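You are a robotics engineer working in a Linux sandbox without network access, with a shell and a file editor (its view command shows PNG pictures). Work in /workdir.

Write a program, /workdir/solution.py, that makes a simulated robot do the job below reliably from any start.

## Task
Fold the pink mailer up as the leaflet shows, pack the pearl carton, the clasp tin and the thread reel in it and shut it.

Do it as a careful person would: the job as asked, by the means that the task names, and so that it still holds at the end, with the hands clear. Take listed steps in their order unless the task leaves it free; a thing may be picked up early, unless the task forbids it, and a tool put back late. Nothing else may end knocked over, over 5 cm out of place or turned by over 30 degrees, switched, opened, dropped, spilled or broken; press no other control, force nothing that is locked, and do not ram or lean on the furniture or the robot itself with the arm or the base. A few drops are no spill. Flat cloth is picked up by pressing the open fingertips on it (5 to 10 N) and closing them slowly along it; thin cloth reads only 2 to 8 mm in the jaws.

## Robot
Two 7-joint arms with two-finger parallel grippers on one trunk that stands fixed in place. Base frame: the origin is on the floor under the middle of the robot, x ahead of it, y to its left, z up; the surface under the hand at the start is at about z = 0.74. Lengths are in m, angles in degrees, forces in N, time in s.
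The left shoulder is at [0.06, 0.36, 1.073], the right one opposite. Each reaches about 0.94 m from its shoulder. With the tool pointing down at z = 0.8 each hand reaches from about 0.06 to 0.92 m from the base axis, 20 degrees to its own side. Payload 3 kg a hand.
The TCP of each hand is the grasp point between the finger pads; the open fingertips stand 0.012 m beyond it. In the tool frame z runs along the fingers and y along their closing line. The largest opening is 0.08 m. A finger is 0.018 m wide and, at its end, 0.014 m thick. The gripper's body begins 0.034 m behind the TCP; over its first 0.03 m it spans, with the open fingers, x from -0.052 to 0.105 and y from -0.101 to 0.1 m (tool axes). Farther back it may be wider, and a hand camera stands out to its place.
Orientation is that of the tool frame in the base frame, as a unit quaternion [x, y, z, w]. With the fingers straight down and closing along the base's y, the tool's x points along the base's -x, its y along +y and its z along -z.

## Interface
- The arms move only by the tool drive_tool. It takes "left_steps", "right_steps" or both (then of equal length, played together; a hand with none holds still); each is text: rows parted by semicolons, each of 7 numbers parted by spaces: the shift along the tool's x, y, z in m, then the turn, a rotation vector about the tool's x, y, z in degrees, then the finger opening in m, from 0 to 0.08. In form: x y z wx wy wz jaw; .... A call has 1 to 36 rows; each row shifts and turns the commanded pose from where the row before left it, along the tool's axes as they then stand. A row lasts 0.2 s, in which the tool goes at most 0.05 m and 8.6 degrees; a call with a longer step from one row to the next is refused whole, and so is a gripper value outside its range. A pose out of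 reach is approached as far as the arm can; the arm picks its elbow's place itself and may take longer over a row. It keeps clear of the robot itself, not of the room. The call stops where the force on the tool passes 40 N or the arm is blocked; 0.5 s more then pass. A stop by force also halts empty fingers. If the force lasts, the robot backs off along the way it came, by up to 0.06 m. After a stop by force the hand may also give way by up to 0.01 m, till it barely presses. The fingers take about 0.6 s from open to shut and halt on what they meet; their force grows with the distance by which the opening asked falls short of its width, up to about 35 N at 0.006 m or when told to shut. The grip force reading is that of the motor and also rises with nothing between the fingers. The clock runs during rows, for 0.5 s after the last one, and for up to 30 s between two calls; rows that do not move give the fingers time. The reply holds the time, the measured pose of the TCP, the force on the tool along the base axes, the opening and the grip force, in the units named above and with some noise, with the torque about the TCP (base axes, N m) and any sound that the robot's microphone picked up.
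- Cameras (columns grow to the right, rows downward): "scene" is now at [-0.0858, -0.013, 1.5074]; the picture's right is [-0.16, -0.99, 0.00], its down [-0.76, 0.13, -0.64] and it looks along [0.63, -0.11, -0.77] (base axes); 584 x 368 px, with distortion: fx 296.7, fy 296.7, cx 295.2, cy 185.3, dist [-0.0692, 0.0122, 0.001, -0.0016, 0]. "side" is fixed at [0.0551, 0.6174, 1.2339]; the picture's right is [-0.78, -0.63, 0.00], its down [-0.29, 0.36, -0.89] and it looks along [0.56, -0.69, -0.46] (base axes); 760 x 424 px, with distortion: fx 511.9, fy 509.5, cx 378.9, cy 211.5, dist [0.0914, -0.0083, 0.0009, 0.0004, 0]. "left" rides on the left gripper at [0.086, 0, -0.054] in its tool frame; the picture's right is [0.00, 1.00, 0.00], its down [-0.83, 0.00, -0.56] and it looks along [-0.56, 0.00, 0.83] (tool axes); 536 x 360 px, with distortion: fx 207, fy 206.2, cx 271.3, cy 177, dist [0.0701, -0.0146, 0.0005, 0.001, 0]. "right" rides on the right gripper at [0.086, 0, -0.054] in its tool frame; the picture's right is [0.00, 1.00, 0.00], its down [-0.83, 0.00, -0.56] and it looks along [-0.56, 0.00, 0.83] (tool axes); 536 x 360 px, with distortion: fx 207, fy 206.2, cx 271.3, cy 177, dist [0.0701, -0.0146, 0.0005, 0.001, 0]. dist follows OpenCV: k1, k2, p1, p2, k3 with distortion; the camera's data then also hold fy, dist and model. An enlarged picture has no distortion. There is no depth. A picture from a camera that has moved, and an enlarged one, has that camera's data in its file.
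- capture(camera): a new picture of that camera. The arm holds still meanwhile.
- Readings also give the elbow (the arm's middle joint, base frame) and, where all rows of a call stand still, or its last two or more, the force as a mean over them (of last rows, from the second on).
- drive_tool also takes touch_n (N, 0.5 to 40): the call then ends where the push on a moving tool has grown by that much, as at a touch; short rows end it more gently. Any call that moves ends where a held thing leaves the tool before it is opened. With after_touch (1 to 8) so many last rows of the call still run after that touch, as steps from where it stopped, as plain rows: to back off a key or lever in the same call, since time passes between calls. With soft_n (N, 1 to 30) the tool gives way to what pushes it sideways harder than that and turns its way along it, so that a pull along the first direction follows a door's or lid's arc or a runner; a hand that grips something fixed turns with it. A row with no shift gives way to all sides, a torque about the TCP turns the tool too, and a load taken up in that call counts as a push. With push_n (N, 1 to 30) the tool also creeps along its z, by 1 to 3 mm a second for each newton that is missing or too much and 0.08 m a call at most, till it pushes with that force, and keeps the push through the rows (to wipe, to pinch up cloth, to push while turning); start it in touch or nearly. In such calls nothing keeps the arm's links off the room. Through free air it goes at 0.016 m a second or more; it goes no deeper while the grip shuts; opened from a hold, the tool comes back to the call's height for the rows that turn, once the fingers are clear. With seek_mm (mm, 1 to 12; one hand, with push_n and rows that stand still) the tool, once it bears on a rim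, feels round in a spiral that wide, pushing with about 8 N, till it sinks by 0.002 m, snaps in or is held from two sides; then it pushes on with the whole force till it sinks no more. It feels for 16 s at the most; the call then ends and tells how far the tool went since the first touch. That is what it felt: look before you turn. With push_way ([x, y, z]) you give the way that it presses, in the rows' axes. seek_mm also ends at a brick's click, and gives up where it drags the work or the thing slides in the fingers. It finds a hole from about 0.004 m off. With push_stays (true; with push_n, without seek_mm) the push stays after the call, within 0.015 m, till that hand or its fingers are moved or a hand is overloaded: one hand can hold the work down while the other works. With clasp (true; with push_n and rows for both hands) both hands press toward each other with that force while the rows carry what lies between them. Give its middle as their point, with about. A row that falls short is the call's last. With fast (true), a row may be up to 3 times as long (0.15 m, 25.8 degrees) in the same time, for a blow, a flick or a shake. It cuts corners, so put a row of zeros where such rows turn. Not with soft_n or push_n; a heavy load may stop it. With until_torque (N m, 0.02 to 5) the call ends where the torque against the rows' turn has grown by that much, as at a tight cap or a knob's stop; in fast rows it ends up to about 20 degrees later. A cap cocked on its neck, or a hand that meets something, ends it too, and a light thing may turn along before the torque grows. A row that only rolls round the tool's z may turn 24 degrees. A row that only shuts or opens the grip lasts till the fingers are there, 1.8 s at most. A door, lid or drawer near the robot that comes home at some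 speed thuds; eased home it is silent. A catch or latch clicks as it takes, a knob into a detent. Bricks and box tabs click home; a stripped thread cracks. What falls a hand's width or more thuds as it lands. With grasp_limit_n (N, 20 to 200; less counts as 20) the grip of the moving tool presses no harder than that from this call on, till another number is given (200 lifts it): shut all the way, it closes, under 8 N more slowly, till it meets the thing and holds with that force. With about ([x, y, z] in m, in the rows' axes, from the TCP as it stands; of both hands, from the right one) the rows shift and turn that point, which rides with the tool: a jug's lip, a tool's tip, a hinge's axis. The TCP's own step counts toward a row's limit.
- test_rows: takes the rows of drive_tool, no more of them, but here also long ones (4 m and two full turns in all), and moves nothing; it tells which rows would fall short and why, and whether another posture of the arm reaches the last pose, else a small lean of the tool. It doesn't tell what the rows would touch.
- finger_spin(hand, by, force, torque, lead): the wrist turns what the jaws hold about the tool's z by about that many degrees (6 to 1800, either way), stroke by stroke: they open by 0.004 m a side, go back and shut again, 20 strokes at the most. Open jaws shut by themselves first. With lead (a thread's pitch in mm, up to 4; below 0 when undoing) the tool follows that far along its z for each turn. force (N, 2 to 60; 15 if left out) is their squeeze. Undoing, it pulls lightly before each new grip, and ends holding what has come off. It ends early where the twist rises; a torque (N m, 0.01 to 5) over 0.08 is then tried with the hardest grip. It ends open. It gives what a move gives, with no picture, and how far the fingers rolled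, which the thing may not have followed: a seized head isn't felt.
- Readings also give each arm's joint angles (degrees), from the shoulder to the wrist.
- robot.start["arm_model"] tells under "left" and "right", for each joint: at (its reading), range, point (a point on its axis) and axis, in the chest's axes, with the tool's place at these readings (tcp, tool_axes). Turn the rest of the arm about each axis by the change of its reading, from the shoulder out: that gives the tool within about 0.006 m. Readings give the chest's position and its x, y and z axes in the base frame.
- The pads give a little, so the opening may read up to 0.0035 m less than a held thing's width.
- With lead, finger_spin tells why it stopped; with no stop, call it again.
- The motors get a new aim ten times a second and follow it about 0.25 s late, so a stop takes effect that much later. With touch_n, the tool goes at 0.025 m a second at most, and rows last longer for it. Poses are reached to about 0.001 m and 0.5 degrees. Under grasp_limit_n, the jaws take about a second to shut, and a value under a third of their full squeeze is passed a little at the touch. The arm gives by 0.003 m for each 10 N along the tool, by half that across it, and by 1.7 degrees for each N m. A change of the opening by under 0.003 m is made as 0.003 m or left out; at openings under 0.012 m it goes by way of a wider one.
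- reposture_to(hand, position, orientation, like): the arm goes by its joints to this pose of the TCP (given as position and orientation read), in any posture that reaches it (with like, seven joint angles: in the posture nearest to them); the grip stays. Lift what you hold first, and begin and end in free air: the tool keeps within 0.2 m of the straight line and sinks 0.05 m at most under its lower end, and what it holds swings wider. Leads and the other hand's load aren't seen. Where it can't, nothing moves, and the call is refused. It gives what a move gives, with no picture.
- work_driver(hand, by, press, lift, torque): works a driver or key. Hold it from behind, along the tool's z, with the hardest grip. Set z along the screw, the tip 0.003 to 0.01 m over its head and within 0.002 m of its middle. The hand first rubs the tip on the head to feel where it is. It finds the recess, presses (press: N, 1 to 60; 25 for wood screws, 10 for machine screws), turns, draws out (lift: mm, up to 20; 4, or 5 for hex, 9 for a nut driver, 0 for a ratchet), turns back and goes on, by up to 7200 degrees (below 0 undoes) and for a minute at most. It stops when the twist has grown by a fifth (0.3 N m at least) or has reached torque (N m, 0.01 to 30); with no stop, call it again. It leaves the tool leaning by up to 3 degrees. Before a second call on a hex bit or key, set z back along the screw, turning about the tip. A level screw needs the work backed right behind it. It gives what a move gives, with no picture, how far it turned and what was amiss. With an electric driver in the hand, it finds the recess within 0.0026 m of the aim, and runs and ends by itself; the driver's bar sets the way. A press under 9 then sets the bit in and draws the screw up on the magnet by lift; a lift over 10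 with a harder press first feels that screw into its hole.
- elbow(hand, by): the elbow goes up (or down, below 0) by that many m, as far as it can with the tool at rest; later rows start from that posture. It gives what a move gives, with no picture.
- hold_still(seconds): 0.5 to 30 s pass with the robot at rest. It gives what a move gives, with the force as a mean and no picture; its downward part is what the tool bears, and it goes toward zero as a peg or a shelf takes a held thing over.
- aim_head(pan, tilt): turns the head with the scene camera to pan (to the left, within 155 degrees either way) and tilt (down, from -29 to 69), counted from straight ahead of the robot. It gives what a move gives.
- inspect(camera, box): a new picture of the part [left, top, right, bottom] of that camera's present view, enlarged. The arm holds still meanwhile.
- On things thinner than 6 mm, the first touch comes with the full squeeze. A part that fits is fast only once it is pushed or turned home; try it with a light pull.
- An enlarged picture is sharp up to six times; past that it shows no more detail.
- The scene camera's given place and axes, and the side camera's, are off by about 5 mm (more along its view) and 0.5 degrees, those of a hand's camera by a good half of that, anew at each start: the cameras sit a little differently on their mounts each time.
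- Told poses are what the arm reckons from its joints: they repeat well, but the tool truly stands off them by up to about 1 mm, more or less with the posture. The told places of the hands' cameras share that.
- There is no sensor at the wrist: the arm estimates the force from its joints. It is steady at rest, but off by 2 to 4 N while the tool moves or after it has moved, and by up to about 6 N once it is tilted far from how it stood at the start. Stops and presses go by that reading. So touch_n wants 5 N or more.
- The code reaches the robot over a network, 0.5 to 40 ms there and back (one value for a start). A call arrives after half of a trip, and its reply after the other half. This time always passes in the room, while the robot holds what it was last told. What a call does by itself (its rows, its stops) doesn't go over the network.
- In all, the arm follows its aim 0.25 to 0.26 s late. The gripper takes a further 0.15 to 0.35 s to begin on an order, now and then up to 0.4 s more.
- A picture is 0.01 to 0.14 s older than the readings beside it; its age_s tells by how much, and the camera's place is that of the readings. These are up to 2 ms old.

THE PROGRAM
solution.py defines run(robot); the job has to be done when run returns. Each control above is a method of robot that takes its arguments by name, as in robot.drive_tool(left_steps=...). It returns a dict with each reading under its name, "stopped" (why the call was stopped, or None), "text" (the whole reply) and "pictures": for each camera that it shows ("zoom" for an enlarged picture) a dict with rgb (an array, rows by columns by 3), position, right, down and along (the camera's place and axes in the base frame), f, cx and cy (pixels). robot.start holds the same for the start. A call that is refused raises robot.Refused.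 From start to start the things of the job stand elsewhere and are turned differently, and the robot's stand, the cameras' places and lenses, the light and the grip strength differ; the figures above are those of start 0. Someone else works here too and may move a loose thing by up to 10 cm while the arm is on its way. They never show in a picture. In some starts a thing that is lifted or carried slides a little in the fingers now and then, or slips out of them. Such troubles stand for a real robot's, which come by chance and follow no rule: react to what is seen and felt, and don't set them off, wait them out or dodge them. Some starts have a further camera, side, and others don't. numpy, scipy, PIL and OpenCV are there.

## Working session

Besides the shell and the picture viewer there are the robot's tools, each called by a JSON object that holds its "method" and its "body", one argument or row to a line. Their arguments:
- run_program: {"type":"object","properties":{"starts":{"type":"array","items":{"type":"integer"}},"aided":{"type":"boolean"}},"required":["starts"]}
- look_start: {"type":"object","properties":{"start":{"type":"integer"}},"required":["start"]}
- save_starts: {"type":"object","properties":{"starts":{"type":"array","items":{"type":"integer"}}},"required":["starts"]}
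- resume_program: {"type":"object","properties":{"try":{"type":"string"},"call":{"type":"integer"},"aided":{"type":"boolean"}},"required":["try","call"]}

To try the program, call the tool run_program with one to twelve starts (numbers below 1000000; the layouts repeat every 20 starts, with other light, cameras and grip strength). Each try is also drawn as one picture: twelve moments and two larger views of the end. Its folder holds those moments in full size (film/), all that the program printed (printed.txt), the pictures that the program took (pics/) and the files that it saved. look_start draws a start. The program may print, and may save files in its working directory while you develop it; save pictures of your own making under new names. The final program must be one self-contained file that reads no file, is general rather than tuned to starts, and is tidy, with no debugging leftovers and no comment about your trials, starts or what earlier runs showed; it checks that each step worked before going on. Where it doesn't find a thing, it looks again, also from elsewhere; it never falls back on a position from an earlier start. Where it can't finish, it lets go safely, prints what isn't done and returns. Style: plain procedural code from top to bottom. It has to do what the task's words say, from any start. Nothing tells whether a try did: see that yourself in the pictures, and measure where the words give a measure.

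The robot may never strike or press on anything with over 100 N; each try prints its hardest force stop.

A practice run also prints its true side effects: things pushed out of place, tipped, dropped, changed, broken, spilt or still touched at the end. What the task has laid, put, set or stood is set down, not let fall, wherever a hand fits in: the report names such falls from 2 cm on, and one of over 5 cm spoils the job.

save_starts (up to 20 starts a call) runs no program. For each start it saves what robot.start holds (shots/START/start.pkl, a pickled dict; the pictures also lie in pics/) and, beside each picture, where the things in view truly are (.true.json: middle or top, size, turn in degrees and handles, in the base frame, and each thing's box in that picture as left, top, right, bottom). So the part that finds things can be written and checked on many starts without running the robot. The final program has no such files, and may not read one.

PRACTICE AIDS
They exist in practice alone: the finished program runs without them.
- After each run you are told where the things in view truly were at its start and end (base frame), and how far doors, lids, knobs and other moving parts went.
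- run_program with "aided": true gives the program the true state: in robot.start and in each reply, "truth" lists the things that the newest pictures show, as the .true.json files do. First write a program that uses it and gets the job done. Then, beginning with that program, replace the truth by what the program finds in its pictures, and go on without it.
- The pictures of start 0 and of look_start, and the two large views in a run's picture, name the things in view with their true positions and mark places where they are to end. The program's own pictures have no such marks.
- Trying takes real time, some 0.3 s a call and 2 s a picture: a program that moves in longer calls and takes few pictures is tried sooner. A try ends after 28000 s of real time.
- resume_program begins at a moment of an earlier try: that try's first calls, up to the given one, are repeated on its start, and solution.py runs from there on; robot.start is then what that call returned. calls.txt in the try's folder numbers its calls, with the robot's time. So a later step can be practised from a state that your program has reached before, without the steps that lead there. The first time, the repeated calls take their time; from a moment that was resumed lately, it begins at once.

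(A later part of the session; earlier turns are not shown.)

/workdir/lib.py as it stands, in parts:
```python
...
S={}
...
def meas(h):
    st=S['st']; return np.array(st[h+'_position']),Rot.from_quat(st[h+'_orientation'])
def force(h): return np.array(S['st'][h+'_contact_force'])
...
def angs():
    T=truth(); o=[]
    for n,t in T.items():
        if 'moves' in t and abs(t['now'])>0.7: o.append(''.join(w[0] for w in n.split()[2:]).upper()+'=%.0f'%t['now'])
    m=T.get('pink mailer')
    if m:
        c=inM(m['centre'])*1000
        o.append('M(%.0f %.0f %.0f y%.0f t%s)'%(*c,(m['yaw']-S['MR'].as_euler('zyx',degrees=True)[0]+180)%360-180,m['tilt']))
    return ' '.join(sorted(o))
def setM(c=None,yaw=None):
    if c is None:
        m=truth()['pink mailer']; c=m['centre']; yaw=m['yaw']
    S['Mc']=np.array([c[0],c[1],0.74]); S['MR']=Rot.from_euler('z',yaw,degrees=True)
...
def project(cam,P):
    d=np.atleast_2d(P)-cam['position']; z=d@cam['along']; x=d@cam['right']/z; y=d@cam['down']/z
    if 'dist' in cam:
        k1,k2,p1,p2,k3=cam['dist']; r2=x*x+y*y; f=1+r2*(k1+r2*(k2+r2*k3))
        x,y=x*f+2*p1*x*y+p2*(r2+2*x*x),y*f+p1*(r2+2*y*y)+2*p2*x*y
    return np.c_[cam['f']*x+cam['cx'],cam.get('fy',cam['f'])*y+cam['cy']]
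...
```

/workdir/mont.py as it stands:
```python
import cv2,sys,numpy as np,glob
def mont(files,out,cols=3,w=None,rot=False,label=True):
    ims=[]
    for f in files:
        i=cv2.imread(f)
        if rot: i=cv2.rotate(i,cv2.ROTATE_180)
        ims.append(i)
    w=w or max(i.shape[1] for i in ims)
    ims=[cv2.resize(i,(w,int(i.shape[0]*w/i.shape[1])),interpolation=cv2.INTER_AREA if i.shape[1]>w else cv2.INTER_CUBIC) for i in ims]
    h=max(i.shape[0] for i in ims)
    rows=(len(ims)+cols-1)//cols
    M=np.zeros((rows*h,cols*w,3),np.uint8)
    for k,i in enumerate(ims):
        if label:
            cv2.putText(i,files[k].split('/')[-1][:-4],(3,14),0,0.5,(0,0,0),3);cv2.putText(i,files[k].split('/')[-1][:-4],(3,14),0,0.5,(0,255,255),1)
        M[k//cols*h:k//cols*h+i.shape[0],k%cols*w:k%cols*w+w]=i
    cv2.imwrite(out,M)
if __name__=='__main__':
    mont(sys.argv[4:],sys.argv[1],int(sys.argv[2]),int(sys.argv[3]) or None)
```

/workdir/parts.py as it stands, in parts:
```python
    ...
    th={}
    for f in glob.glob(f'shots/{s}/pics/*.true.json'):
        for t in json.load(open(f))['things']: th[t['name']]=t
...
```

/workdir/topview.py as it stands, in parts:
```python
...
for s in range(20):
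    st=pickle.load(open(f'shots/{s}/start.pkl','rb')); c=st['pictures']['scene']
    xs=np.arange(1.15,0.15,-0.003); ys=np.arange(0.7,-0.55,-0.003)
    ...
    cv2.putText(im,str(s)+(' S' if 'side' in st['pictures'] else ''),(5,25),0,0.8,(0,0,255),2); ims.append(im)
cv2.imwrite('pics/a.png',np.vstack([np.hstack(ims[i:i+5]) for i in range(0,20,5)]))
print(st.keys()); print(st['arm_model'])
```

```bash
cd /workdir; python3 - <<'EOF'
import json,glob,pickle,numpy as np,cv2
exec(open('lib.py').read())
for s in range(20):
    th={}
    for f in glob.glob(f'shots/{s}/pics/*.true.json'):
        for t in json.load(open(f))['things']: th[t['name']]=t
    st=pickle.load(open(f'shots/{s}/start.pkl','rb'))
    print(s,th['pink mailer']['foot_top_z'],th['pink mailer']['size'],st['chest position'],[th[n]['size'] for n in ('pearl carton','clasp tin','thread reel') if n in th]) if s%3==0 else None
# rectified top view from run 002
ims=[]
for n in ('016_zoom','017_zoom','018_zoom','019_zoom','020_zoom','023_zoom'):
    c=json.load(open(f'runs/002_start0/pics/{n}.json')); c={k:(np.array(v) if isinstance(v,list) else v) for k,v in c.items()}
    im=cv2.imread(f'runs/002_start0/pics/{n}.png')
    setM([0.509,0.07],-86)
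    xs=np.arange(-0.24,0.24,0.0004); ys=np.arange(0.3,-0.14,-0.0004)
    X,Y=np.meshgrid(xs,ys); P=S['Mc']+S['MR'].apply(np.c_[X.ravel(),Y.ravel(),np.full(X.size,0.003)])
    u=project(c,P).astype(np.float32).reshape(*X.shape,2)
    ims.append((c['f']/(c['position'][2]-0.74),cv2.remap(im,u[...,0],u[...,1],cv2.INTER_CUBIC)))
    print(n,ims[-1][0])
out=np.zeros_like(ims[0][1])
for f,im in sorted(ims,key=lambda a:a[0]):
    m=cv2.erode((im.sum(2)>0).astype(np.uint8),np.ones((15,15)))>0; out[m]=im[m]
for v in np.arange(-0.24,0.3,0.02):
    x=int((v+0.24)/0.0004); y=int((0.3-v)/0.0004)
    cv2.putText(out,'%d'%round(v*1000),(x-10,20),0,0.4,(0,0,255),1); cv2.putText(out,'%d'%round(v*1000),(2,y+4),0,0.4,(0,0,255),1)
    for w in np.arange(-0.24,0.3,0.02): cv2.circle(out,(x,int((0.3-w)/0.0004)),1,(255,0,0),-1)
cv2.imwrite('pics/a.png',out)
EOF
```

```text
0 [0.74, 0.743] [0.176, 0.108, 0.003] [-0.0001, 0.0002, 1.073] [[0.075, 0.05, 0.018], [0.049, 0.049, 0.017], [0.048, 0.048, 0.017]]
3 [0.74, 0.743] [0.176, 0.108, 0.003] [-0.0001, -0.0001, 1.073] [[0.075, 0.05, 0.018], [0.049, 0.049, 0.017], [0.048, 0.048, 0.017]]
6 [0.74, 0.743] [0.176, 0.108, 0.003] [-0.0001, -0.0001, 1.0729] [[0.075, 0.05, 0.018], [0.049, 0.049, 0.017], [0.048, 0.048, 0.017]]
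9 [0.74, 0.743] [0.176, 0.108, 0.003] [-0.0, -0.0, 1.073] [[0.075, 0.05, 0.018], [0.049, 0.049, 0.017], [0.048, 0.048, 0.017]]
12 [0.74, 0.743] [0.176, 0.108, 0.003] [0.0, 0.0, 1.0729] [[0.075, 0.05, 0.018], [0.049, 0.049, 0.017], [0.048, 0.048, 0.017]]
15 [0.74, 0.743] [0.176, 0.108, 0.003] [-0.0002, -0.0001, 1.0732] [[0.075, 0.05, 0.018], [0.049, 0.049, 0.017], [0.048, 0.048, 0.017]]
18 [0.74, 0.743] [0.176, 0.108, 0.003] [-0.0, 0.0, 1.073] [[0.075, 0.05, 0.018], [0.049, 0.049, 0.017], [0.048, 0.048, 0.017]]
016_zoom 654.6945701357467
017_zoom 1355.4864253393669
018_zoom 1354.6380090497742
019_zoom 1331.4479638009054
020_zoom 1330.8823529411768
023_zoom 838.0303499535462
```

View /workdir/pics/a.png

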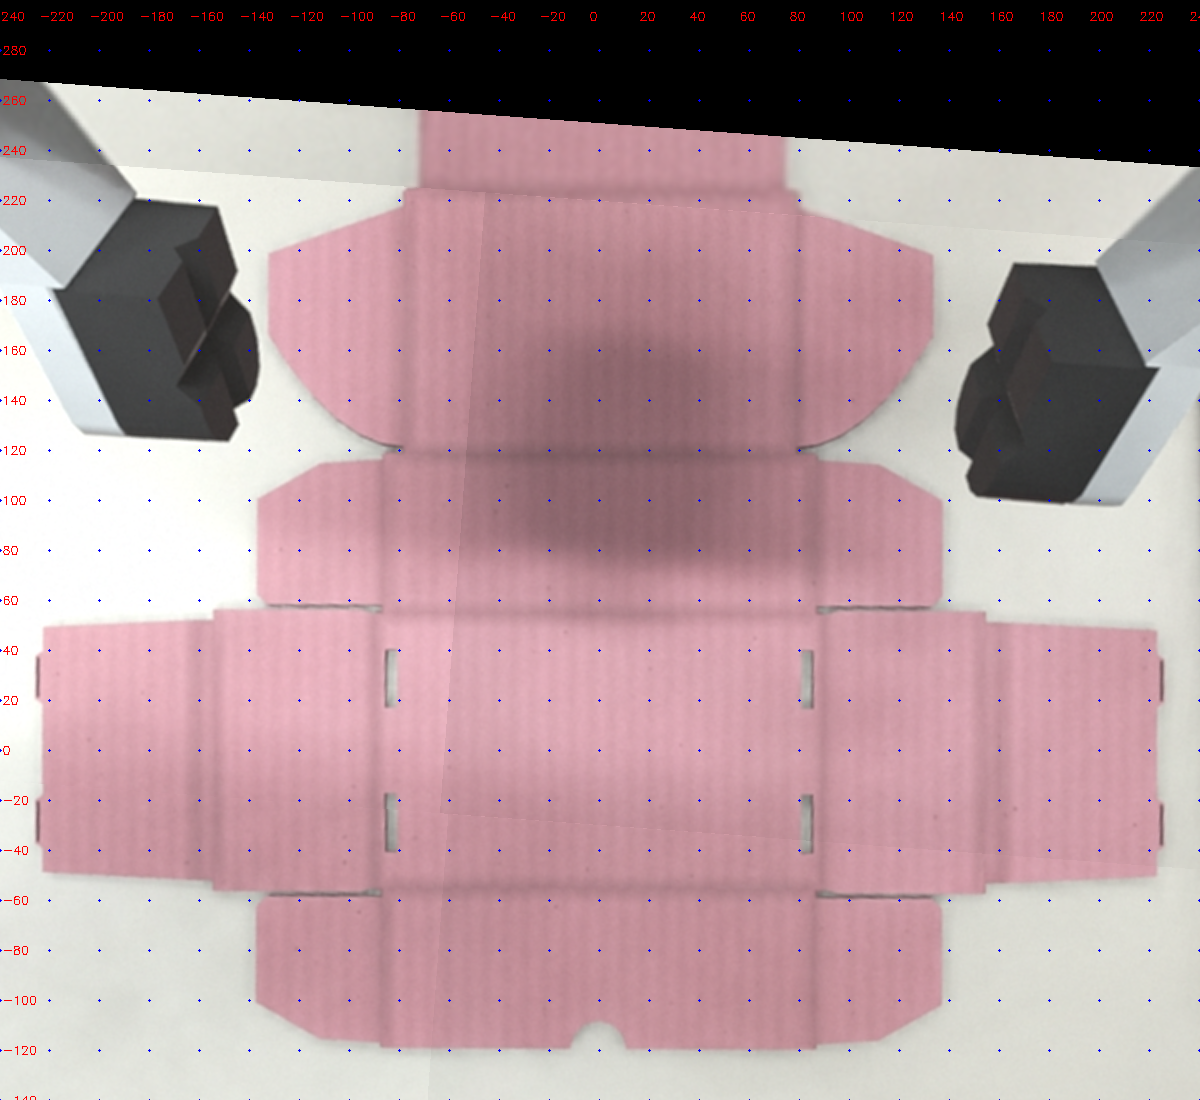

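```bash
cd /workdir; mkdir -p src; cat > src/motion.py <<'EOF'
import numpy as np
import cv2
from types import SimpleNamespace
from scipy.spatial.transform import Rotation as Rot

TABLE = 0.74
CARD = 0.003
TIP = 0.012
HALF = 0.0087
HANDS = ('left', 'right')
S = SimpleNamespace()


class Trouble(Exception):
    pass


def sd(a):
    return np.sin(np.radians(a))


def cd(a):
    return np.cos(np.radians(a))


def wrap(a):
    return (a + 180) % 360 - 180


def spin(yaw):
    return Rot.from_euler('z', yaw, degrees=True)


def to_base(p):
    """Mailer frame (origin under the base's middle, x to the right wall, y to the lid) to base frame."""
    return np.array([S.box[0], S.box[1], TABLE]) + spin(S.box[2]).apply(p)


def to_box(p):
    return spin(-S.box[2]).apply(np.asarray(p) - [S.box[0], S.box[1], TABLE])


def turn_of(angles):
    """Tool turn from the heading of its camera side, its lean to that side and its lean to its +y side."""
    az, tx, ty = angles
    return Rot.from_euler('ZYX', [az, tx, 180 + ty], degrees=True)


def angles_of(turn, near):
    az, tx, ty = turn.as_euler('ZYX', degrees=True)
    return np.array([near + wrap(az - near), tx, wrap(ty - 180)])


def pose(point, az, tx=0, ty=0, jaw=0.0, on=(0, 0)):
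    """Pose that brings the fingertips' point `on` (tool x, y) to a point of the base frame."""
    return SimpleNamespace(p=np.array(point, float), a=np.array([az, tx, ty], float), jaw=jaw,
                           on=np.array([on[0], on[1], on[2] if len(on) > 2 else TIP]))


def at(point, az, tx=0, ty=0, jaw=0.0, on=(0, 0)):
    """The same, with point and heading in the mailer's frame."""
    return pose(to_base(point), az + S.box[2], tx, ty, jaw, on)


def tcp_of(q):
    turn = turn_of(q.a)
    return q.p - turn.apply(q.on), turn


def measured(hand):
    return np.array(S.now[hand + '_position']), Rot.from_quat(S.now[hand + '_orientation'])


def felt(hand):
    """Where the point of the last pose truly stands, in the base frame."""
    p, turn = measured(hand)
    return p + turn.apply(S.aim[hand].on)


def gap(hand):
    return S.now[hand + '_finger_gap']


def resync(hand):
    p, turn = measured(hand)
    old = S.aim[hand]
    S.aim[hand] = pose(p + turn.apply(old.on), *angles_of(turn, old.a[0]), old.jaw, old.on)


def shifted(hand, by=(0, 0, 0), jaw=None):
    """The hand's present pose, shifted in the mailer's frame."""
    q = S.aim[hand]
    return pose(q.p + spin(S.box[2]).apply(by), *q.a, q.jaw if jaw is None else jaw, q.on)


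def seen_from(q, on):
    return pose(q.p + turn_of(q.a).apply(on - q.on), *q.a, q.jaw, on)


def between(a, b, f):
    return pose(a.p + (b.p - a.p) * f, *(a.a + (b.a - a.a) * f), a.jaw + (b.jaw - a.jaw) * f, b.on)


def rows_of(a, poses):
    rows = []
    p, turn = tcp_of(a)
    for q in poses:
        p2, turn2 = tcp_of(q)
        step = [*turn.inv().apply(p2 - p), *(turn.inv() * turn2).as_rotvec(degrees=True), np.clip(q.jaw, 0, 0.08)]
        rows.append(' '.join('%.6f' % v for v in step))
        p, turn = p2, turn2
    return ';'.join(rows)


def go(ways, v=0.03, w=7, rest=0, **options):
    """Drive one or both hands through their lists of poses; v (m) and w (degrees) are the most per row."""
    ways = {h: way if isinstance(way, list) else [way] for h, way in ways.items()}
    last = {h: S.aim[h] for h in ways}
    plan = {h: [] for h in ways}
    for i in range(max(map(len, ways.values()))):
        goal = {h: way[min(i, len(way) - 1)] for h, way in ways.items()}
        last = {h: seen_from(last[h], goal[h].on) for h in ways}
        n = max(max(np.linalg.norm(goal[h].p - last[h].p) / v, np.abs(goal[h].a - last[h].a).sum() / w) for h in ways)
        n = int(n + 0.999) or 1
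        for h in ways:
            plan[h] += [between(last[h], goal[h], k / n) for k in range(1, n + 1)]
        last = goal
    for h in ways:
        plan[h] += [last[h]] * rest
    for k in range(0, len(plan[h]), 36):
        steps = {h + '_steps': rows_of(S.aim[h], plan[h][k:k + 36]) for h in ways}
        S.now = S.robot.drive_tool(**steps, **options)
        for h in ways:
            S.aim[h] = plan[h][k:k + 36][-1]
        if S.now['stopped'] or 'out of reach' in S.now['text']:
            for h in ways:
                resync(h)
            raise Trouble(S.now['stopped'] or [l for l in S.now['text'].split('\n') if 'out of reach' in l][0])


def trim(*hands):
    """In free air, draw the reckoned pose toward the measured one, so that small errors don't add up."""
    for hand in hands:
        S.aim[hand].p += 0.5 * (felt(hand) - S.aim[hand].p)


def travel(ways, **options):
    go(ways, **options)
    trim(*ways)


def begin(robot):
    S.robot, S.now = robot, robot.start
    S.box = np.array([0.5, 0.2, -90.0])
    S.aim = {h: pose((0, 0, 0), -180, jaw=gap(h)) for h in HANDS}
    for h in HANDS:
        resync(h)
EOF
cat > src/dev.py <<'EOF'

import pickle, traceback
np.set_printoptions(precision=1, suppress=True, linewidth=200)
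def log(*a):
    with open('log.txt','a') as f: print(*a,file=f)
def truth():
    t=S.now.get('truth',[])
    return {x['name']:x for x in (t['things'] if isinstance(t,dict) else t)}
SEEN={}
def part(n): return truth().get('pink mailer '+n)
def ang(n):
    t=part(n); return t['now'] if t else float('nan')
def true_box():
    m=truth()['pink mailer']; yaw=m['yaw']
    return np.array([m['centre'][0],m['centre'][1],yaw],float)
def angs():
    T=truth(); o=[]
    for n,t in T.items():
        if 'moves' in t and abs(t['now'])>1.5: o.append(''.join(w[0] for w in n.split()[2:]).upper()+'=%.0f'%t['now'])
    m=T.get('pink mailer')
    if m: o.append('M(%.0f %.0f %.0f y%.0f t%s)'%(*to_box(m['centre'])*1000,wrap(m['yaw']-S.box[2]),m['tilt']))
    return ' '.join(sorted(o))
def status(tag='',hands='lr'):
    s='%-8s'%tag
    for h in HANDS:
        if h[0] in hands:
            s+=' %s[%.1f %.1f %.1f] F[%.0f %.0f %.0f]'%(h[0],*to_box(felt(h))*1000,*spin(-S.box[2]).apply(S.now[h+'_contact_force']))
            if gap(h)>0.0005: s+=' g%.1f'%(gap(h)*1000)
    ex=[l for l in S.now['text'].split('\n') if l and not l.startswith(('clock','left_','right_','chest','head pan','left joints allow','right joints allow','stopped in','stops so far'))]
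    log(s,angs(),' / '.join(ex)[:200])
def proj(cam,P):
    d=np.atleast_2d(P)-cam['position']; z=d@cam['along']; x=d@cam['right']/z; y=d@cam['down']/z
    if 'dist' in cam:
        k1,k2,p1,p2,k3=cam['dist']; r2=x*x+y*y; f=1+r2*(k1+r2*(k2+r2*k3))
        x,y=x*f+2*p1*x*y+p2*(r2+2*x*x),y*f+p1*(r2+2*y*y)+2*p2*x*y
    return np.c_[cam['f']*x+cam['cx'],cam.get('fy',cam['f'])*y+cam['cy']]
CAM={}
def shot(cam,p=None,r=0.2):
    if p is None or cam not in CAM or cam in HANDS:
        r_=S.robot.capture(camera=cam); CAM[cam]=r_['pictures'][cam]; S.now=dict(S.now,truth=r_.get('truth',[]))
        if p is None: return CAM[cam]
    c=CAM[cam]; P=to_base(p); u=proj(c,P)[0]; s=c['f']*r/((P-c['position'])@c['along']); h,w=c['rgb'].shape[:2]
    box=[int(max(0,u[0]-s)),int(max(0,u[1]-s*h/w)),int(min(w,u[0]+s)),int(min(h,u[1]+s*h/w))]
    r_=S.robot.inspect(camera=cam,box=box); return r_['pictures']['zoom']
def save(name):
    pickle.dump((S.aim,S.box,{k:{a:b for a,b in v.items()} for k,v in CAM.items()},{k:v for k,v in S.__dict__.items() if k not in('robot','now','aim','box')}),open('state_%s.pkl'%name,'wb')); log('SAVED',name,'clock',S.now['clock'])
def load(path):
    S.aim,S.box,c,o=pickle.load(open('/workdir/runs/'+path,'rb')); CAM.update(c); S.__dict__.update(o)
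def run(robot):
    begin(robot)
    for k in ('scene','side'):
        if k in robot.start.get('pictures',{}): CAM[k]=robot.start['pictures'][k]
    try: job()
    except Trouble as e:
        log('TROUBLE',str(e)[:220],[f.name+':%d'%f.lineno for f in traceback.extract_tb(e.__traceback__)][1:-1]); status('abort'); shot('side',(0,0,0.05),0.3); shot('scene',(0,0,0.05),0.3)
    except Exception:
        log(traceback.format_exc()[-600:])
EOF
cat > mk.sh <<'EOF'
#!/bin/bash
cat /workdir/src/motion.py /workdir/src/dev.py "$@" > /workdir/solution.py; python3 -m py_compile /workdir/solution.py
EOF
cat > last.sh <<'EOF'
#!/bin/bash
R=$(ls -dt /workdir/runs/* | head -1); echo $R
cat $R/log.txt 2>/dev/null
grep SAVED $R/log.txt | while read a n b t; do awk -v t=$t -v n=$n '($2-t)<0.051 && ($2-t)>-0.051 {c=$1} END{print "state",n,"= call",c}' $R/calls.txt; done
F=$(ls $R/pics/*zoom.png 2>/dev/null| tail -${3:-12}); [ -n "$F" ] && python3 /workdir/mont.py /workdir/pics/a.png ${1:-3} ${2:-560} $F
EOF
cat > exp/f1.py <<'EOF'
def job():
    S.box=true_box()
    q=at((0,0,0.1),-90,10,10); log(turn_of(q.a).as_matrix().round(2).tolist())
    for tag,tx,press,d,dyaw,v,w in (('flat',0,0.0025,(-0.04,0,0),0,0.005,3),('flat twist',0,0.0025,(0,0,0),20,0.005,3),('x10',-10,0.0025,(-0.04,0,0),0,0.005,3),('x10 twist',-10,0.0025,(0,0,0),-20,0.005,3),
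                             ('x10 fast',-10,0.0025,(-0.04,0,0),0,0.015,3),('x10 twist fast',-10,0.0025,(0,0,0),20,0.015,7),('x10 hard',-10,0.004,(-0.04,0,0),0,0.005,3),('x10 hard twist',-10,0.004,(0,0,0),-20,0.005,3),('x10 y',-10,0.0025,(0,-0.03,0),0,0.005,3),('x10 y',-10,0.0025,(0,0.02,0),0,0.005,3)):
        S.box=true_box(); on=(-HALF if tx<0 else 0,0)
        P=lambda z,d=(0,0,0),a=0: at(np.array([0,0.03,z])+d,-90+a,tx,0,0.08,on)
        travel({'left':P(0.012)}); go({'left':P(CARD-press)},v=0.003); f=S.now['left_contact_force'][2]
        go({'left':P(CARD-press,d,dyaw)},v=v,w=w); status(tag+' %.0f'%f,'l'); go({'left':shifted('left',(0,0,0.012))},v=0.005)
EOF
./mk.sh exp/f1.py
```

```text
(no output)
```

{"method": "run_program", "body": {
  "starts": [0],
  "aided": true
}}

```text
start 0: the program ran to its end; ended at 53 s after 40 calls; force stops 0; side effects: none; picture: runs/026_start0/film.png
truly, at the start (base frame, m): pink mailer middle [0.509, 0.07, 0.741], turned -86.0 degrees; pearl carton middle [0.628, -0.228, 0.759], turned -80.0 degrees; pink mailer inside top [0.513, 0.07, 0.743], turned -86.0 degrees; clasp tin middle [0.549, -0.242, 0.758], turned -84.0 degrees; thread reel middle [0.469, -0.242, 0.758], turned -84.0 degrees; beige project board middle [0.549, -0.237, 0.745], turned -84.0 degrees; pink mailer right inner wall middle [0.522, -0.119, 0.741], turned to 0.0 degrees (shut 90.0, open 0.0); pink mailer back wall middle [0.595, 0.075, 0.741], turned to -0.0 degrees (shut 90.0, open 0.0); pink mailer left back ear middle [0.586, 0.184, 0.741], turned to 0.0 degrees (shut 90.0, open 0.0); pink mailer right wall top middle [0.52, -0.085, 0.741], turned to 0.0 degrees (shut 90.0, open 0.0); pink mailer left lid wing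 middle [0.672, 0.181, 0.741], turned to 0.0 degrees (shut 90.0, open 0.0); pink mailer left outer wall middle [0.501, 0.189, 0.741], turned to -0.0 degrees (shut 90.0, open 0.0); pink mailer lid middle [0.678, 0.081, 0.741], turned to -0.0 degrees (shut 90.0, open 0.0); teal t-shirt middle [0.706, -0.462, 0.776], its own corners (two of the hem, then the upper outer ends) [[0.71, -0.541, 0.745], [0.702, -0.469, 0.745], [0.804, -0.412, 0.745], [0.629, -0.516, 0.745]], the middle of its top edge [0.729, -0.378, 0.749], 20% lying open; pink mailer left wall top middle [0.499, 0.224, 0.741], turned to 0.0 degrees (shut 90.0, open 0.0); pink mailer right front ear middle [0.433, -0.045, 0.741], turned to -0.0 degrees (shut 90.0, open 0.0)
truly, at the end (base frame, m): pink mailer middle [0.495, 0.166, 0.741], turned -88.0 degrees; pearl carton middle [0.628, -0.228, 0.759], turned -80.0 degrees; pink mailer inside top [0.499, 0.167, 0.743], turned -88.0 degrees; clasp tin middle [0.549, -0.242, 0.758], turned -84.0 degrees; thread reel middle [0.469, -0.242, 0.758], turned -84.0 degrees; pink mailer back wall middle [0.581, 0.169, 0.742], turned to 0.0 degrees (shut 90.0, open 0.0); pink mailer front wall middle [0.41, 0.163, 0.742], turned to 0.0 degrees (shut 90.0, open 0.0); pink mailer left back ear middle [0.575, 0.278, 0.742], turned to 0.0 degrees (shut 90.0, open 0.0); pink mailer left outer wall middle [0.491, 0.286, 0.742], turned to 0.0 degrees (shut 90.0, open 0.0); pink mailer right back ear middle [0.583, 0.061, 0.742], turned to 0.0 degrees (shut 90.0, open 0.0); pink mailer right outer wall middle [0.499, 0.046, 0.742], turned to 0.0 degrees (shut 90.0, open 0.0); pink mailer lid middle [0.664, 0.172, 0.742], turned to -0.0 degrees (shut 90.0, open 0.0);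 pink mailer left front ear middle [0.407, 0.272, 0.742], turned to 0.0 degrees (shut 90.0, open 0.0); pink mailer left wall top middle [0.49, 0.321, 0.742], turned to -0.0 degrees (shut 90.0, open 0.0); pink mailer right front ear middle [0.415, 0.055, 0.742], turned to 0.0 degrees (shut 90.0, open 0.0); pink mailer right wall top middle [0.501, 0.012, 0.742], turned to 0.0 degrees (shut 90.0, open 0.0)
truly, parts that move: pink mailer right inner wall turns from 90 (shut) to 0 (open) degrees: 0 at the start, 0 to 0 on the way, 0 at the end; pink mailer back wall turns from 90 (shut) to 0 (open) degrees: -0 at the start, -0 to -0 on the way, 0 at the end; pink mailer left back ear turns from 90 (shut) to 0 (open) degrees: 0 at the start, 0 to 0 on the way, 0 at the end; pink mailer right wall top turns from 90 (shut) to 0 (open) degrees: 0 at the start, 0 to 0 on the way, 0 at the end; pink mailer left lid wing turns from 90 (shut) to 0 (open) degrees: 0 at the start, 0 to 0 on the way, 0 at the end; pink mailer left outer wall turns from 90 (shut) to 0 (open) degrees: -0 at the start, -0 to -0 on the way, 0 at the end; pink mailer lid turns from 90 (shut) to 0 (open) degrees: -0 at the start, -0 to -0 on the way, -0 at the end; pink mailer left wall top turns from 90 (shut) to 0 (open) degrees: 0 at the start, 0 to 0 on the way, -0 at the end
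```

```bash
cd /workdir; ./last.sh 2 700
```

```text
/workdir/runs/026_start0
[[-0.98, -0.04, 0.18], [-0.07, 0.98, -0.16], [-0.17, -0.17, -0.97]]
flat 6   l[-39.1 30.8 2.9] F[-1 -1 6] g79.8 M(-24 1 1 y-1 t0) 
flat twist 8 l[-0.1 30.4 2.7] F[-3 -0 9] g80.0 M(3 -3 1 y3 t0) 
x10 6    l[-38.6 30.8 3.1] F[-2 -2 7] g80.0 M(-24 2 1 y-1 t0) 
x10 twist 7 l[0.9 31.5 3.1] F[-4 -3 9] g80.0 M(-1 -1 1 y-2 t0) 
x10 fast 6 l[-39.3 31.2 3.0] F[-3 -0 6] g80.0 M(-23 2 1 y0 t0) 
x10 twist fast 7 l[0.6 31.6 2.7] F[-4 -0 7] g80.0 M(2 -1 1 y2 t0) 
x10 hard 8 l[-37.3 31.1 3.0] F[-1 -2 7] g80.0 M(-26 1 1 y0 t0) 
x10 hard twist 11 l[1.0 31.6 2.8] F[-3 -2 9] g80.0 M(-1 0 1 y-2 t0) 
x10 y 4  l[0.1 2.4 2.9] F[-2 -1 7] g80.0 M(0 -20 1 y0 t0) 
x10 y 9  l[0.1 50.5 2.9] F[-4 -3 6] g80.0 M(1 15 1 y0 t0) 
```

```bash
cd /workdir; cat > exp/f2.py <<'EOF'
def job():
    S.box=true_box()
    k=1
    for tag,tx,ty,jaw,press in (('x22 open',-22,0,0.08,0.0025),('x35 open',-35,0,0.08,0.0025),('x35 shut',-35,0,0,0.0025),('x22 y10 shut',-22,10,0,0.0025),('x35 y20 shut',-35,20,0,0.0025),('y20 shut',0,20,0,0.0025),('x22 light',-22,0,0.08,0.0012),('x22 hard',-22,0,0.08,0.005)):
        on=(-HALF if tx<0 else 0,0.012*np.sign(ty)); o=tag
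        S.box=true_box()
        P=lambda z,d=(0,0,0),a=0: at(np.array([0,0.0,z])+d,-90+a,tx,ty,jaw,on)
        travel({'left':P(0.02)}); go({'left':P(0.007)},v=0.005); go({'left':P(CARD-press)},v=0.003,rest=1); o+=' N%.0f z%.1f'%(S.now['left_contact_force'][2],to_box(felt('left'))[2]*1000)
        for d in ((-0.03,0,0),(-0.03,-0.03,0),(-0.03,0,0),(0,0,0)):
            a=true_box(); f=felt('left'); go({'left':P(CARD-press,d)},v=0.005); o+='  %.0f/%.0f'%(np.linalg.norm((true_box()-a)[:2])*1000,np.linalg.norm(felt('left')-f)*1000)
        log(o); go({'left':shifted('left',(0,0,0.012))},v=0.005)
    for ang_ in (15,-15):
        S.box=true_box()
        def P(s,z,a): return at(spin(a).apply([s*0.19,0,z]),-90+s*90+a,-25,0,0.0,(-HALF,0))
        travel({'left':P(-1,0.03,0),'right':P(1,0.03,0)}); go({'left':P(-1,0.007,0),'right':P(1,0.007,0)},v=0.006); go({'left':P(-1,0.0005,0),'right':P(1,0.0005,0)},v=0.003); status('down')
        go({'left':[P(-1,0.0005,a) for a in np.linspace(0,ang_,6)],'right':[P(1,0.0005,a) for a in np.linspace(0,ang_,6)]},v=0.006); status('turn %d'%ang_)
        go({h:shifted(h,(0,0,0.012)) for h in HANDS},v=0.005)
EOF
./mk.sh exp/f2.py; tail -2 runs/026_start0/calls.txt
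```

```text
39 52.1 s drive_tool
40 53.2 s drive_tool
```

{"method": "resume_program", "body": {
  "try": "runs/026_start0",
  "call": 40,
  "aided": true
}}

```text
start 0: the program ran to its end; ended at 142 s after 66 calls; force stops 1, the hardest at 40 N; side effects: mailer is still touched; picture: runs/027_start0/film.png
truly, at the start (base frame, m): pink mailer middle [0.509, 0.07, 0.741], turned -86.0 degrees; pearl carton middle [0.628, -0.228, 0.759], turned -80.0 degrees; pink mailer inside top [0.513, 0.07, 0.743], turned -86.0 degrees; clasp tin middle [0.549, -0.242, 0.758], turned -84.0 degrees; thread reel middle [0.469, -0.242, 0.758], turned -84.0 degrees; beige project board middle [0.549, -0.237, 0.745], turned -84.0 degrees; pink mailer right inner wall middle [0.522, -0.119, 0.741], turned to 0.0 degrees (shut 90.0, open 0.0); pink mailer back wall middle [0.595, 0.075, 0.741], turned to -0.0 degrees (shut 90.0, open 0.0); pink mailer left back ear middle [0.586, 0.184, 0.741], turned to 0.0 degrees (shut 90.0, open 0.0); pink mailer right wall top middle [0.52, -0.085, 0.741], turned to 0.0 degrees (shut 90.0, open 0.0); pink mailer left lid wing middle [0.672, 0.181, 0.741], turned to 0.0 degrees (shut 90.0, open 0.0); pink mailer left outer wall middle [0.501, 0.189, 0.741], turned to -0.0 degrees (shut 90.0, open 0.0); pink mailer lid middle [0.678, 0.081, 0.741], turned to -0.0 degrees (shut 90.0, open 0.0); teal t-shirt middle [0.706, -0.462, 0.776], its own corners (two of the hem, then the upper outer ends) [[0.71, -0.541, 0.745], [0.702, -0.469, 0.745], [0.804, -0.412, 0.745], [0.629, -0.516, 0.745]], the middle of its top edge [0.729, -0.378, 0.749], 20% lying open; pink mailer left wall top middle [0.499, 0.224, 0.741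], turned to 0.0 degrees (shut 90.0, open 0.0); pink mailer right front ear middle [0.433, -0.045, 0.741], turned to -0.0 degrees (shut 90.0, open 0.0)
truly, at the end (base frame, m): pink mailer middle [0.483, 0.184, 0.741], turned -88.0 degrees; pearl carton middle [0.628, -0.228, 0.759], turned -80.0 degrees; pink mailer inside top [0.487, 0.185, 0.743], turned -88.0 degrees; clasp tin middle [0.549, -0.242, 0.758], turned -84.0 degrees; thread reel middle [0.469, -0.242, 0.758], turned -84.0 degrees; pink mailer front wall middle [0.398, 0.181, 0.742], turned to 0.0 degrees (shut 90.0, open 0.0); pink mailer back wall middle [0.569, 0.188, 0.741], turned to -0.0 degrees (shut 90.0, open 0.0); pink mailer left outer wall middle [0.479, 0.304, 0.742], turned to 0.0 degrees (shut 90.0, open 0.0); pink mailer right outer wall middle [0.488, 0.065, 0.742], turned to 0.0 degrees (shut 90.0, open 0.0); pink mailer left front ear middle [0.395, 0.29, 0.742], turned to 0.0 degrees (shut 90.0, open 0.0); pink mailer left back ear middle [0.563, 0.296, 0.742], turned to 0.0 degrees (shut 90.0, open 0.0); pink mailer right front ear middle [0.403, 0.073, 0.742], turned to 0.0 degrees (shut 90.0, open 0.0); pink mailer right back ear middle [0.571, 0.079, 0.742], turned to 0.0 degrees (shut 90.0, open 0.0); pink mailer left wall top middle [0.477, 0.339, 0.742], turned to 0.0 degrees (shut 90.0, open 0.0); pink mailer right wall top middle [0.489, 0.03, 0.742], turned to 0.0 degrees (shut 90.0, open 0.0); pink mailer lid middle [0.652, 0.191, 0.742], turned to 0.0 degrees (shut 90.0, open 0.0)
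truly, parts that move: pink mailer right inner wall turns from 90 (shut) to 0 (open) degrees: 0 at the start, 0 to 0 on the way, 0 at the end; pink mailer back wall turns from 90 (shut) to 0 (open) degrees: -0 at the start, -0 to -0 on the way, -0 at the end; pink mailer left back ear turns from 90 (shut) to 0 (open) degrees: 0 at the start, 0 to 0 on the way, 0 at the end; pink mailer right wall top turns from 90 (shut) to 0 (open) degrees: 0 at the start, 0 to 0 on the way, 0 at the end; pink mailer left lid wing turns from 90 (shut) to 0 (open) degrees: 0 at the start, 0 to 0 on the way, 0 at the end; pink mailer left outer wall turns from 90 (shut) to 0 (open) degrees: -0 at the start, -0 to -0 on the way, 0 at the end; pink mailer lid turns from 90 (shut) to 0 (open) degrees: -0 at the start, -0 to -0 on the way, 0 at the end; pink mailer left wall top turns from 90 (shut) to 0 (open) degrees: 0 at the start, 0 to 0 on the way, 0 at the end
```

```bash
cd /workdir; ./last.sh 2 700
```

```text
/workdir/runs/027_start0
x22 open N9 z2.9  21/30  22/29  22/28  22/29
x35 open N9 z3.1  20/28  23/29  23/27  23/28
x35 shut N7 z3.0  23/29  21/29  23/27  25/29
x22 y10 shut N6 z1.8  27/29  27/29  27/28  28/29
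x35 y20 shut N7 z1.8  28/29  28/29  26/27  28/29
y20 shut N2 z2.9  27/29  26/28  25/27  27/30
x22 light N3 z2.9  13/30  12/30  14/30  12/30
TROUBLE stopped in row 2 (left hand): the force on the tool passed its limit at 40 N (the readings are from after the stop); the commanded pose is now the measured one ['job:224']
abort    l[-29.7 -26.3 3.0] F[-5 -1 0] g80.0 r[485.1 -72.7 235.3] F[-0 -0 1] g80.0 M(-23 -23 1 y0 t0) 
```

```bash
cd /workdir; cat > exp/f2.py <<'EOF'
def job():
    S.box=true_box()
    travel({'left':at((-0.19,0,0.1),-90),'right':at((0.19,0,0.1),-90)})
    for ang_,r,tx,ty,v in ((15,0.19,-15,15,0.006),(-15,0.19,-15,15,0.015),(15,0.12,-15,15,0.015),(-15,0.12,0,20,0.015),(15,0.19,0,20,0.015),(-15,0.19,-10,10,0.025)):
        S.box=true_box()
        def P(s,z,a): return at(spin(a).apply([s*r,0,z]),-90,tx,-s*ty,0.0,(-HALF if tx else 0,-s*0.012))
        B=lambda z,a=0:{'left':P(-1,z,a),'right':P(1,z,a)}
        travel(B(0.02)); go(B(0.007),v=0.006); go(B(0.0),v=0.003); status('down')
        go({'left':[P(-1,0.0,a) for a in np.linspace(0,ang_,4)[1:]],'right':[P(1,0.0,a) for a in np.linspace(0,ang_,4)[1:]]},v=v); status('turn %d'%ang_)
        go({h:shifted(h,(0,0,0.012)) for h in HANDS},v=0.005)
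    log(turn_of(S.aim['left'].a).as_matrix().round(2).tolist())
EOF
./mk.sh exp/f2.py
```

```text
(no output)
```

{"method": "resume_program", "body": {
  "try": "runs/026_start0",
  "call": 40,
  "aided": true
}}

```text
start 0: the program ran to its end; ended at 93 s after 31 calls; force stops 0; side effects: none; picture: runs/028_start0/film.png
truly, at the start (base frame, m): pink mailer middle [0.509, 0.07, 0.741], turned -86.0 degrees; pearl carton middle [0.628, -0.228, 0.759], turned -80.0 degrees; pink mailer inside top [0.513, 0.07, 0.743], turned -86.0 degrees; clasp tin middle [0.549, -0.242, 0.758], turned -84.0 degrees; thread reel middle [0.469, -0.242, 0.758], turned -84.0 degrees; beige project board middle [0.549, -0.237, 0.745], turned -84.0 degrees; pink mailer right inner wall middle [0.522, -0.119, 0.741], turned to 0.0 degrees (shut 90.0, open 0.0); pink mailer back wall middle [0.595, 0.075, 0.741], turned to -0.0 degrees (shut 90.0, open 0.0); pink mailer left back ear middle [0.586, 0.184, 0.741], turned to 0.0 degrees (shut 90.0, open 0.0); pink mailer right wall top middle [0.52, -0.085, 0.741], turned to 0.0 degrees (shut 90.0, open 0.0); pink mailer left lid wing middle [0.672, 0.181, 0.741], turned to 0.0 degrees (shut 90.0, open 0.0); pink mailer left outer wall middle [0.501, 0.189, 0.741], turned to -0.0 degrees (shut 90.0, open 0.0); pink mailer lid middle [0.678, 0.081, 0.741], turned to -0.0 degrees (shut 90.0, open 0.0); teal t-shirt middle [0.706, -0.462, 0.776], its own corners (two of the hem, then the upper outer ends) [[0.71, -0.541, 0.745], [0.702, -0.469, 0.745], [0.804, -0.412, 0.745], [0.629, -0.516, 0.745]], the middle of its top edge [0.729, -0.378, 0.749], 20% lying open; pink mailer left wall top middle [0.499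, 0.224, 0.741], turned to 0.0 degrees (shut 90.0, open 0.0); pink mailer right front ear middle [0.433, -0.045, 0.741], turned to -0.0 degrees (shut 90.0, open 0.0)
truly, at the end (base frame, m): pink mailer middle [0.502, 0.169, 0.742], turned -86.0 degrees; pearl carton middle [0.628, -0.228, 0.759], turned -80.0 degrees; pink mailer inside top [0.506, 0.17, 0.743], turned -86.0 degrees; clasp tin middle [0.549, -0.242, 0.758], turned -84.0 degrees; thread reel middle [0.469, -0.242, 0.758], turned -84.0 degrees; pink mailer left inner wall middle [0.488, 0.358, 0.742], turned to 0.0 degrees (shut 90.0, open 0.0); pink mailer right inner wall middle [0.516, -0.019, 0.742], turned to 0.0 degrees (shut 90.0, open 0.0); pink mailer left wall top middle [0.49, 0.324, 0.742], turned to -0.0 degrees (shut 90.0, open 0.0); pink mailer right wall top middle [0.513, 0.015, 0.742], turned to -0.0 degrees (shut 90.0, open 0.0); pink mailer left outer wall middle [0.493, 0.289, 0.742], turned to 0.0 degrees (shut 90.0, open 0.0); pink mailer right outer wall middle [0.511, 0.05, 0.742], turned to 0.0 degrees (shut 90.0, open 0.0); pink mailer right front ear middle [0.426, 0.055, 0.742], turned to 0.0 degrees (shut 90.0, open 0.0); pink mailer left back ear middle [0.578, 0.284, 0.742], turned to 0.0 degrees (shut 90.0, open 0.0); pink mailer left front ear middle [0.41, 0.271, 0.742], turned to 0.0 degrees (shut 90.0, open 0.0); pink mailer right back ear middle [0.594, 0.067, 0.742], turned to 0.0 degrees (shut 90.0, open 0.0); pink mailer left lid wing middle [0.664, 0.282, 0.742], turned to 0.0 degrees (shut 90.0, open 0.0)
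truly, parts that move: pink mailer right inner wall turns from 90 (shut) to 0 (open) degrees: 0 at the start, 0 to 0 on the way, 0 at the end; pink mailer back wall turns from 90 (shut) to 0 (open) degrees: -0 at the start, -0 to -0 on the way, -0 at the end; pink mailer left back ear turns from 90 (shut) to 0 (open) degrees: 0 at the start, 0 to 0 on the way, 0 at the end; pink mailer right wall top turns from 90 (shut) to 0 (open) degrees: 0 at the start, 0 to 0.1 on the way, -0 at the end; pink mailer left lid wing turns from 90 (shut) to 0 (open) degrees: 0 at the start, 0 to 0 on the way, 0 at the end; pink mailer left outer wall turns from 90 (shut) to 0 (open) degrees: -0 at the start, -0 to -0 on the way, 0 at the end; pink mailer lid turns from 90 (shut) to 0 (open) degrees: -0 at the start, -0 to -0 on the way, -0 at the end; pink mailer left wall top turns from 90 (shut) to 0 (open) degrees: 0 at the start, 0 to 0.1 on the way, -0 at the end
```

```bash
cd /workdir; ./last.sh 2 700
```

```text
/workdir/runs/028_start0
down     l[-190.2 -0.0 2.0] F[-4 -1 7] r[190.0 -0.2 2.1] F[1 -3 6] M(0 0 2 y0 t0) 
turn 15  l[-184.6 -47.8 2.3] F[-3 1 5] r[183.4 48.5 1.8] F[1 -4 7] M(-1 1 2 y13 t0) 
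down     l[-189.7 -0.0 2.0] F[-2 -3 6] r[189.6 0.1 2.2] F[0 -3 7] M(0 1 2 y0 t0) 
turn -15 l[-184.1 48.5 2.2] F[-6 -4 5] r[184.6 -47.1 2.3] F[1 2 6] M(0 1 2 y-14 t0) 
down     l[-120.1 -0.1 2.2] F[-3 -2 6] r[120.1 -0.1 2.0] F[1 -2 6] M(0 0 1 y0 t0) 
turn 15  l[-116.5 -29.3 2.2] F[-5 3 4] r[116.0 31.2 2.0] F[0 -3 6] M(-1 1 1 y13 t0) 
down     l[-119.9 -0.1 2.5] F[-2 -1 8] r[119.7 -0.3 2.6] F[-0 -3 8] M(0 0 1 y0 t0) 
turn -15 l[-116.6 29.9 2.7] F[-3 -3 10] r[116.5 -29.2 2.7] F[-1 3 7] M(1 2 2 y-10 t0) 
down     l[-190.6 -0.2 2.6] F[-3 -3 7] r[190.5 0.5 2.7] F[1 -4 8] M(0 0 2 y0 t0) 
turn 15  l[-184.8 -46.8 2.6] F[-7 2 8] r[183.4 49.2 2.6] F[0 -5 8] M(-2 1 2 y13 t0) 
down     l[-190.4 0.2 1.8] F[-3 -2 7] r[190.1 0.1 2.1] F[-0 -4 6] M(0 0 2 y0 t0) 
turn -15 l[-184.5 49.4 2.0] F[-6 -3 6] r[183.2 -47.7 2.3] F[-0 3 3] M(-0 3 2 y-13 t0) 
[[-0.94, -0.32, -0.11], [-0.29, 0.93, -0.22], [0.17, -0.17, -0.97]]
```

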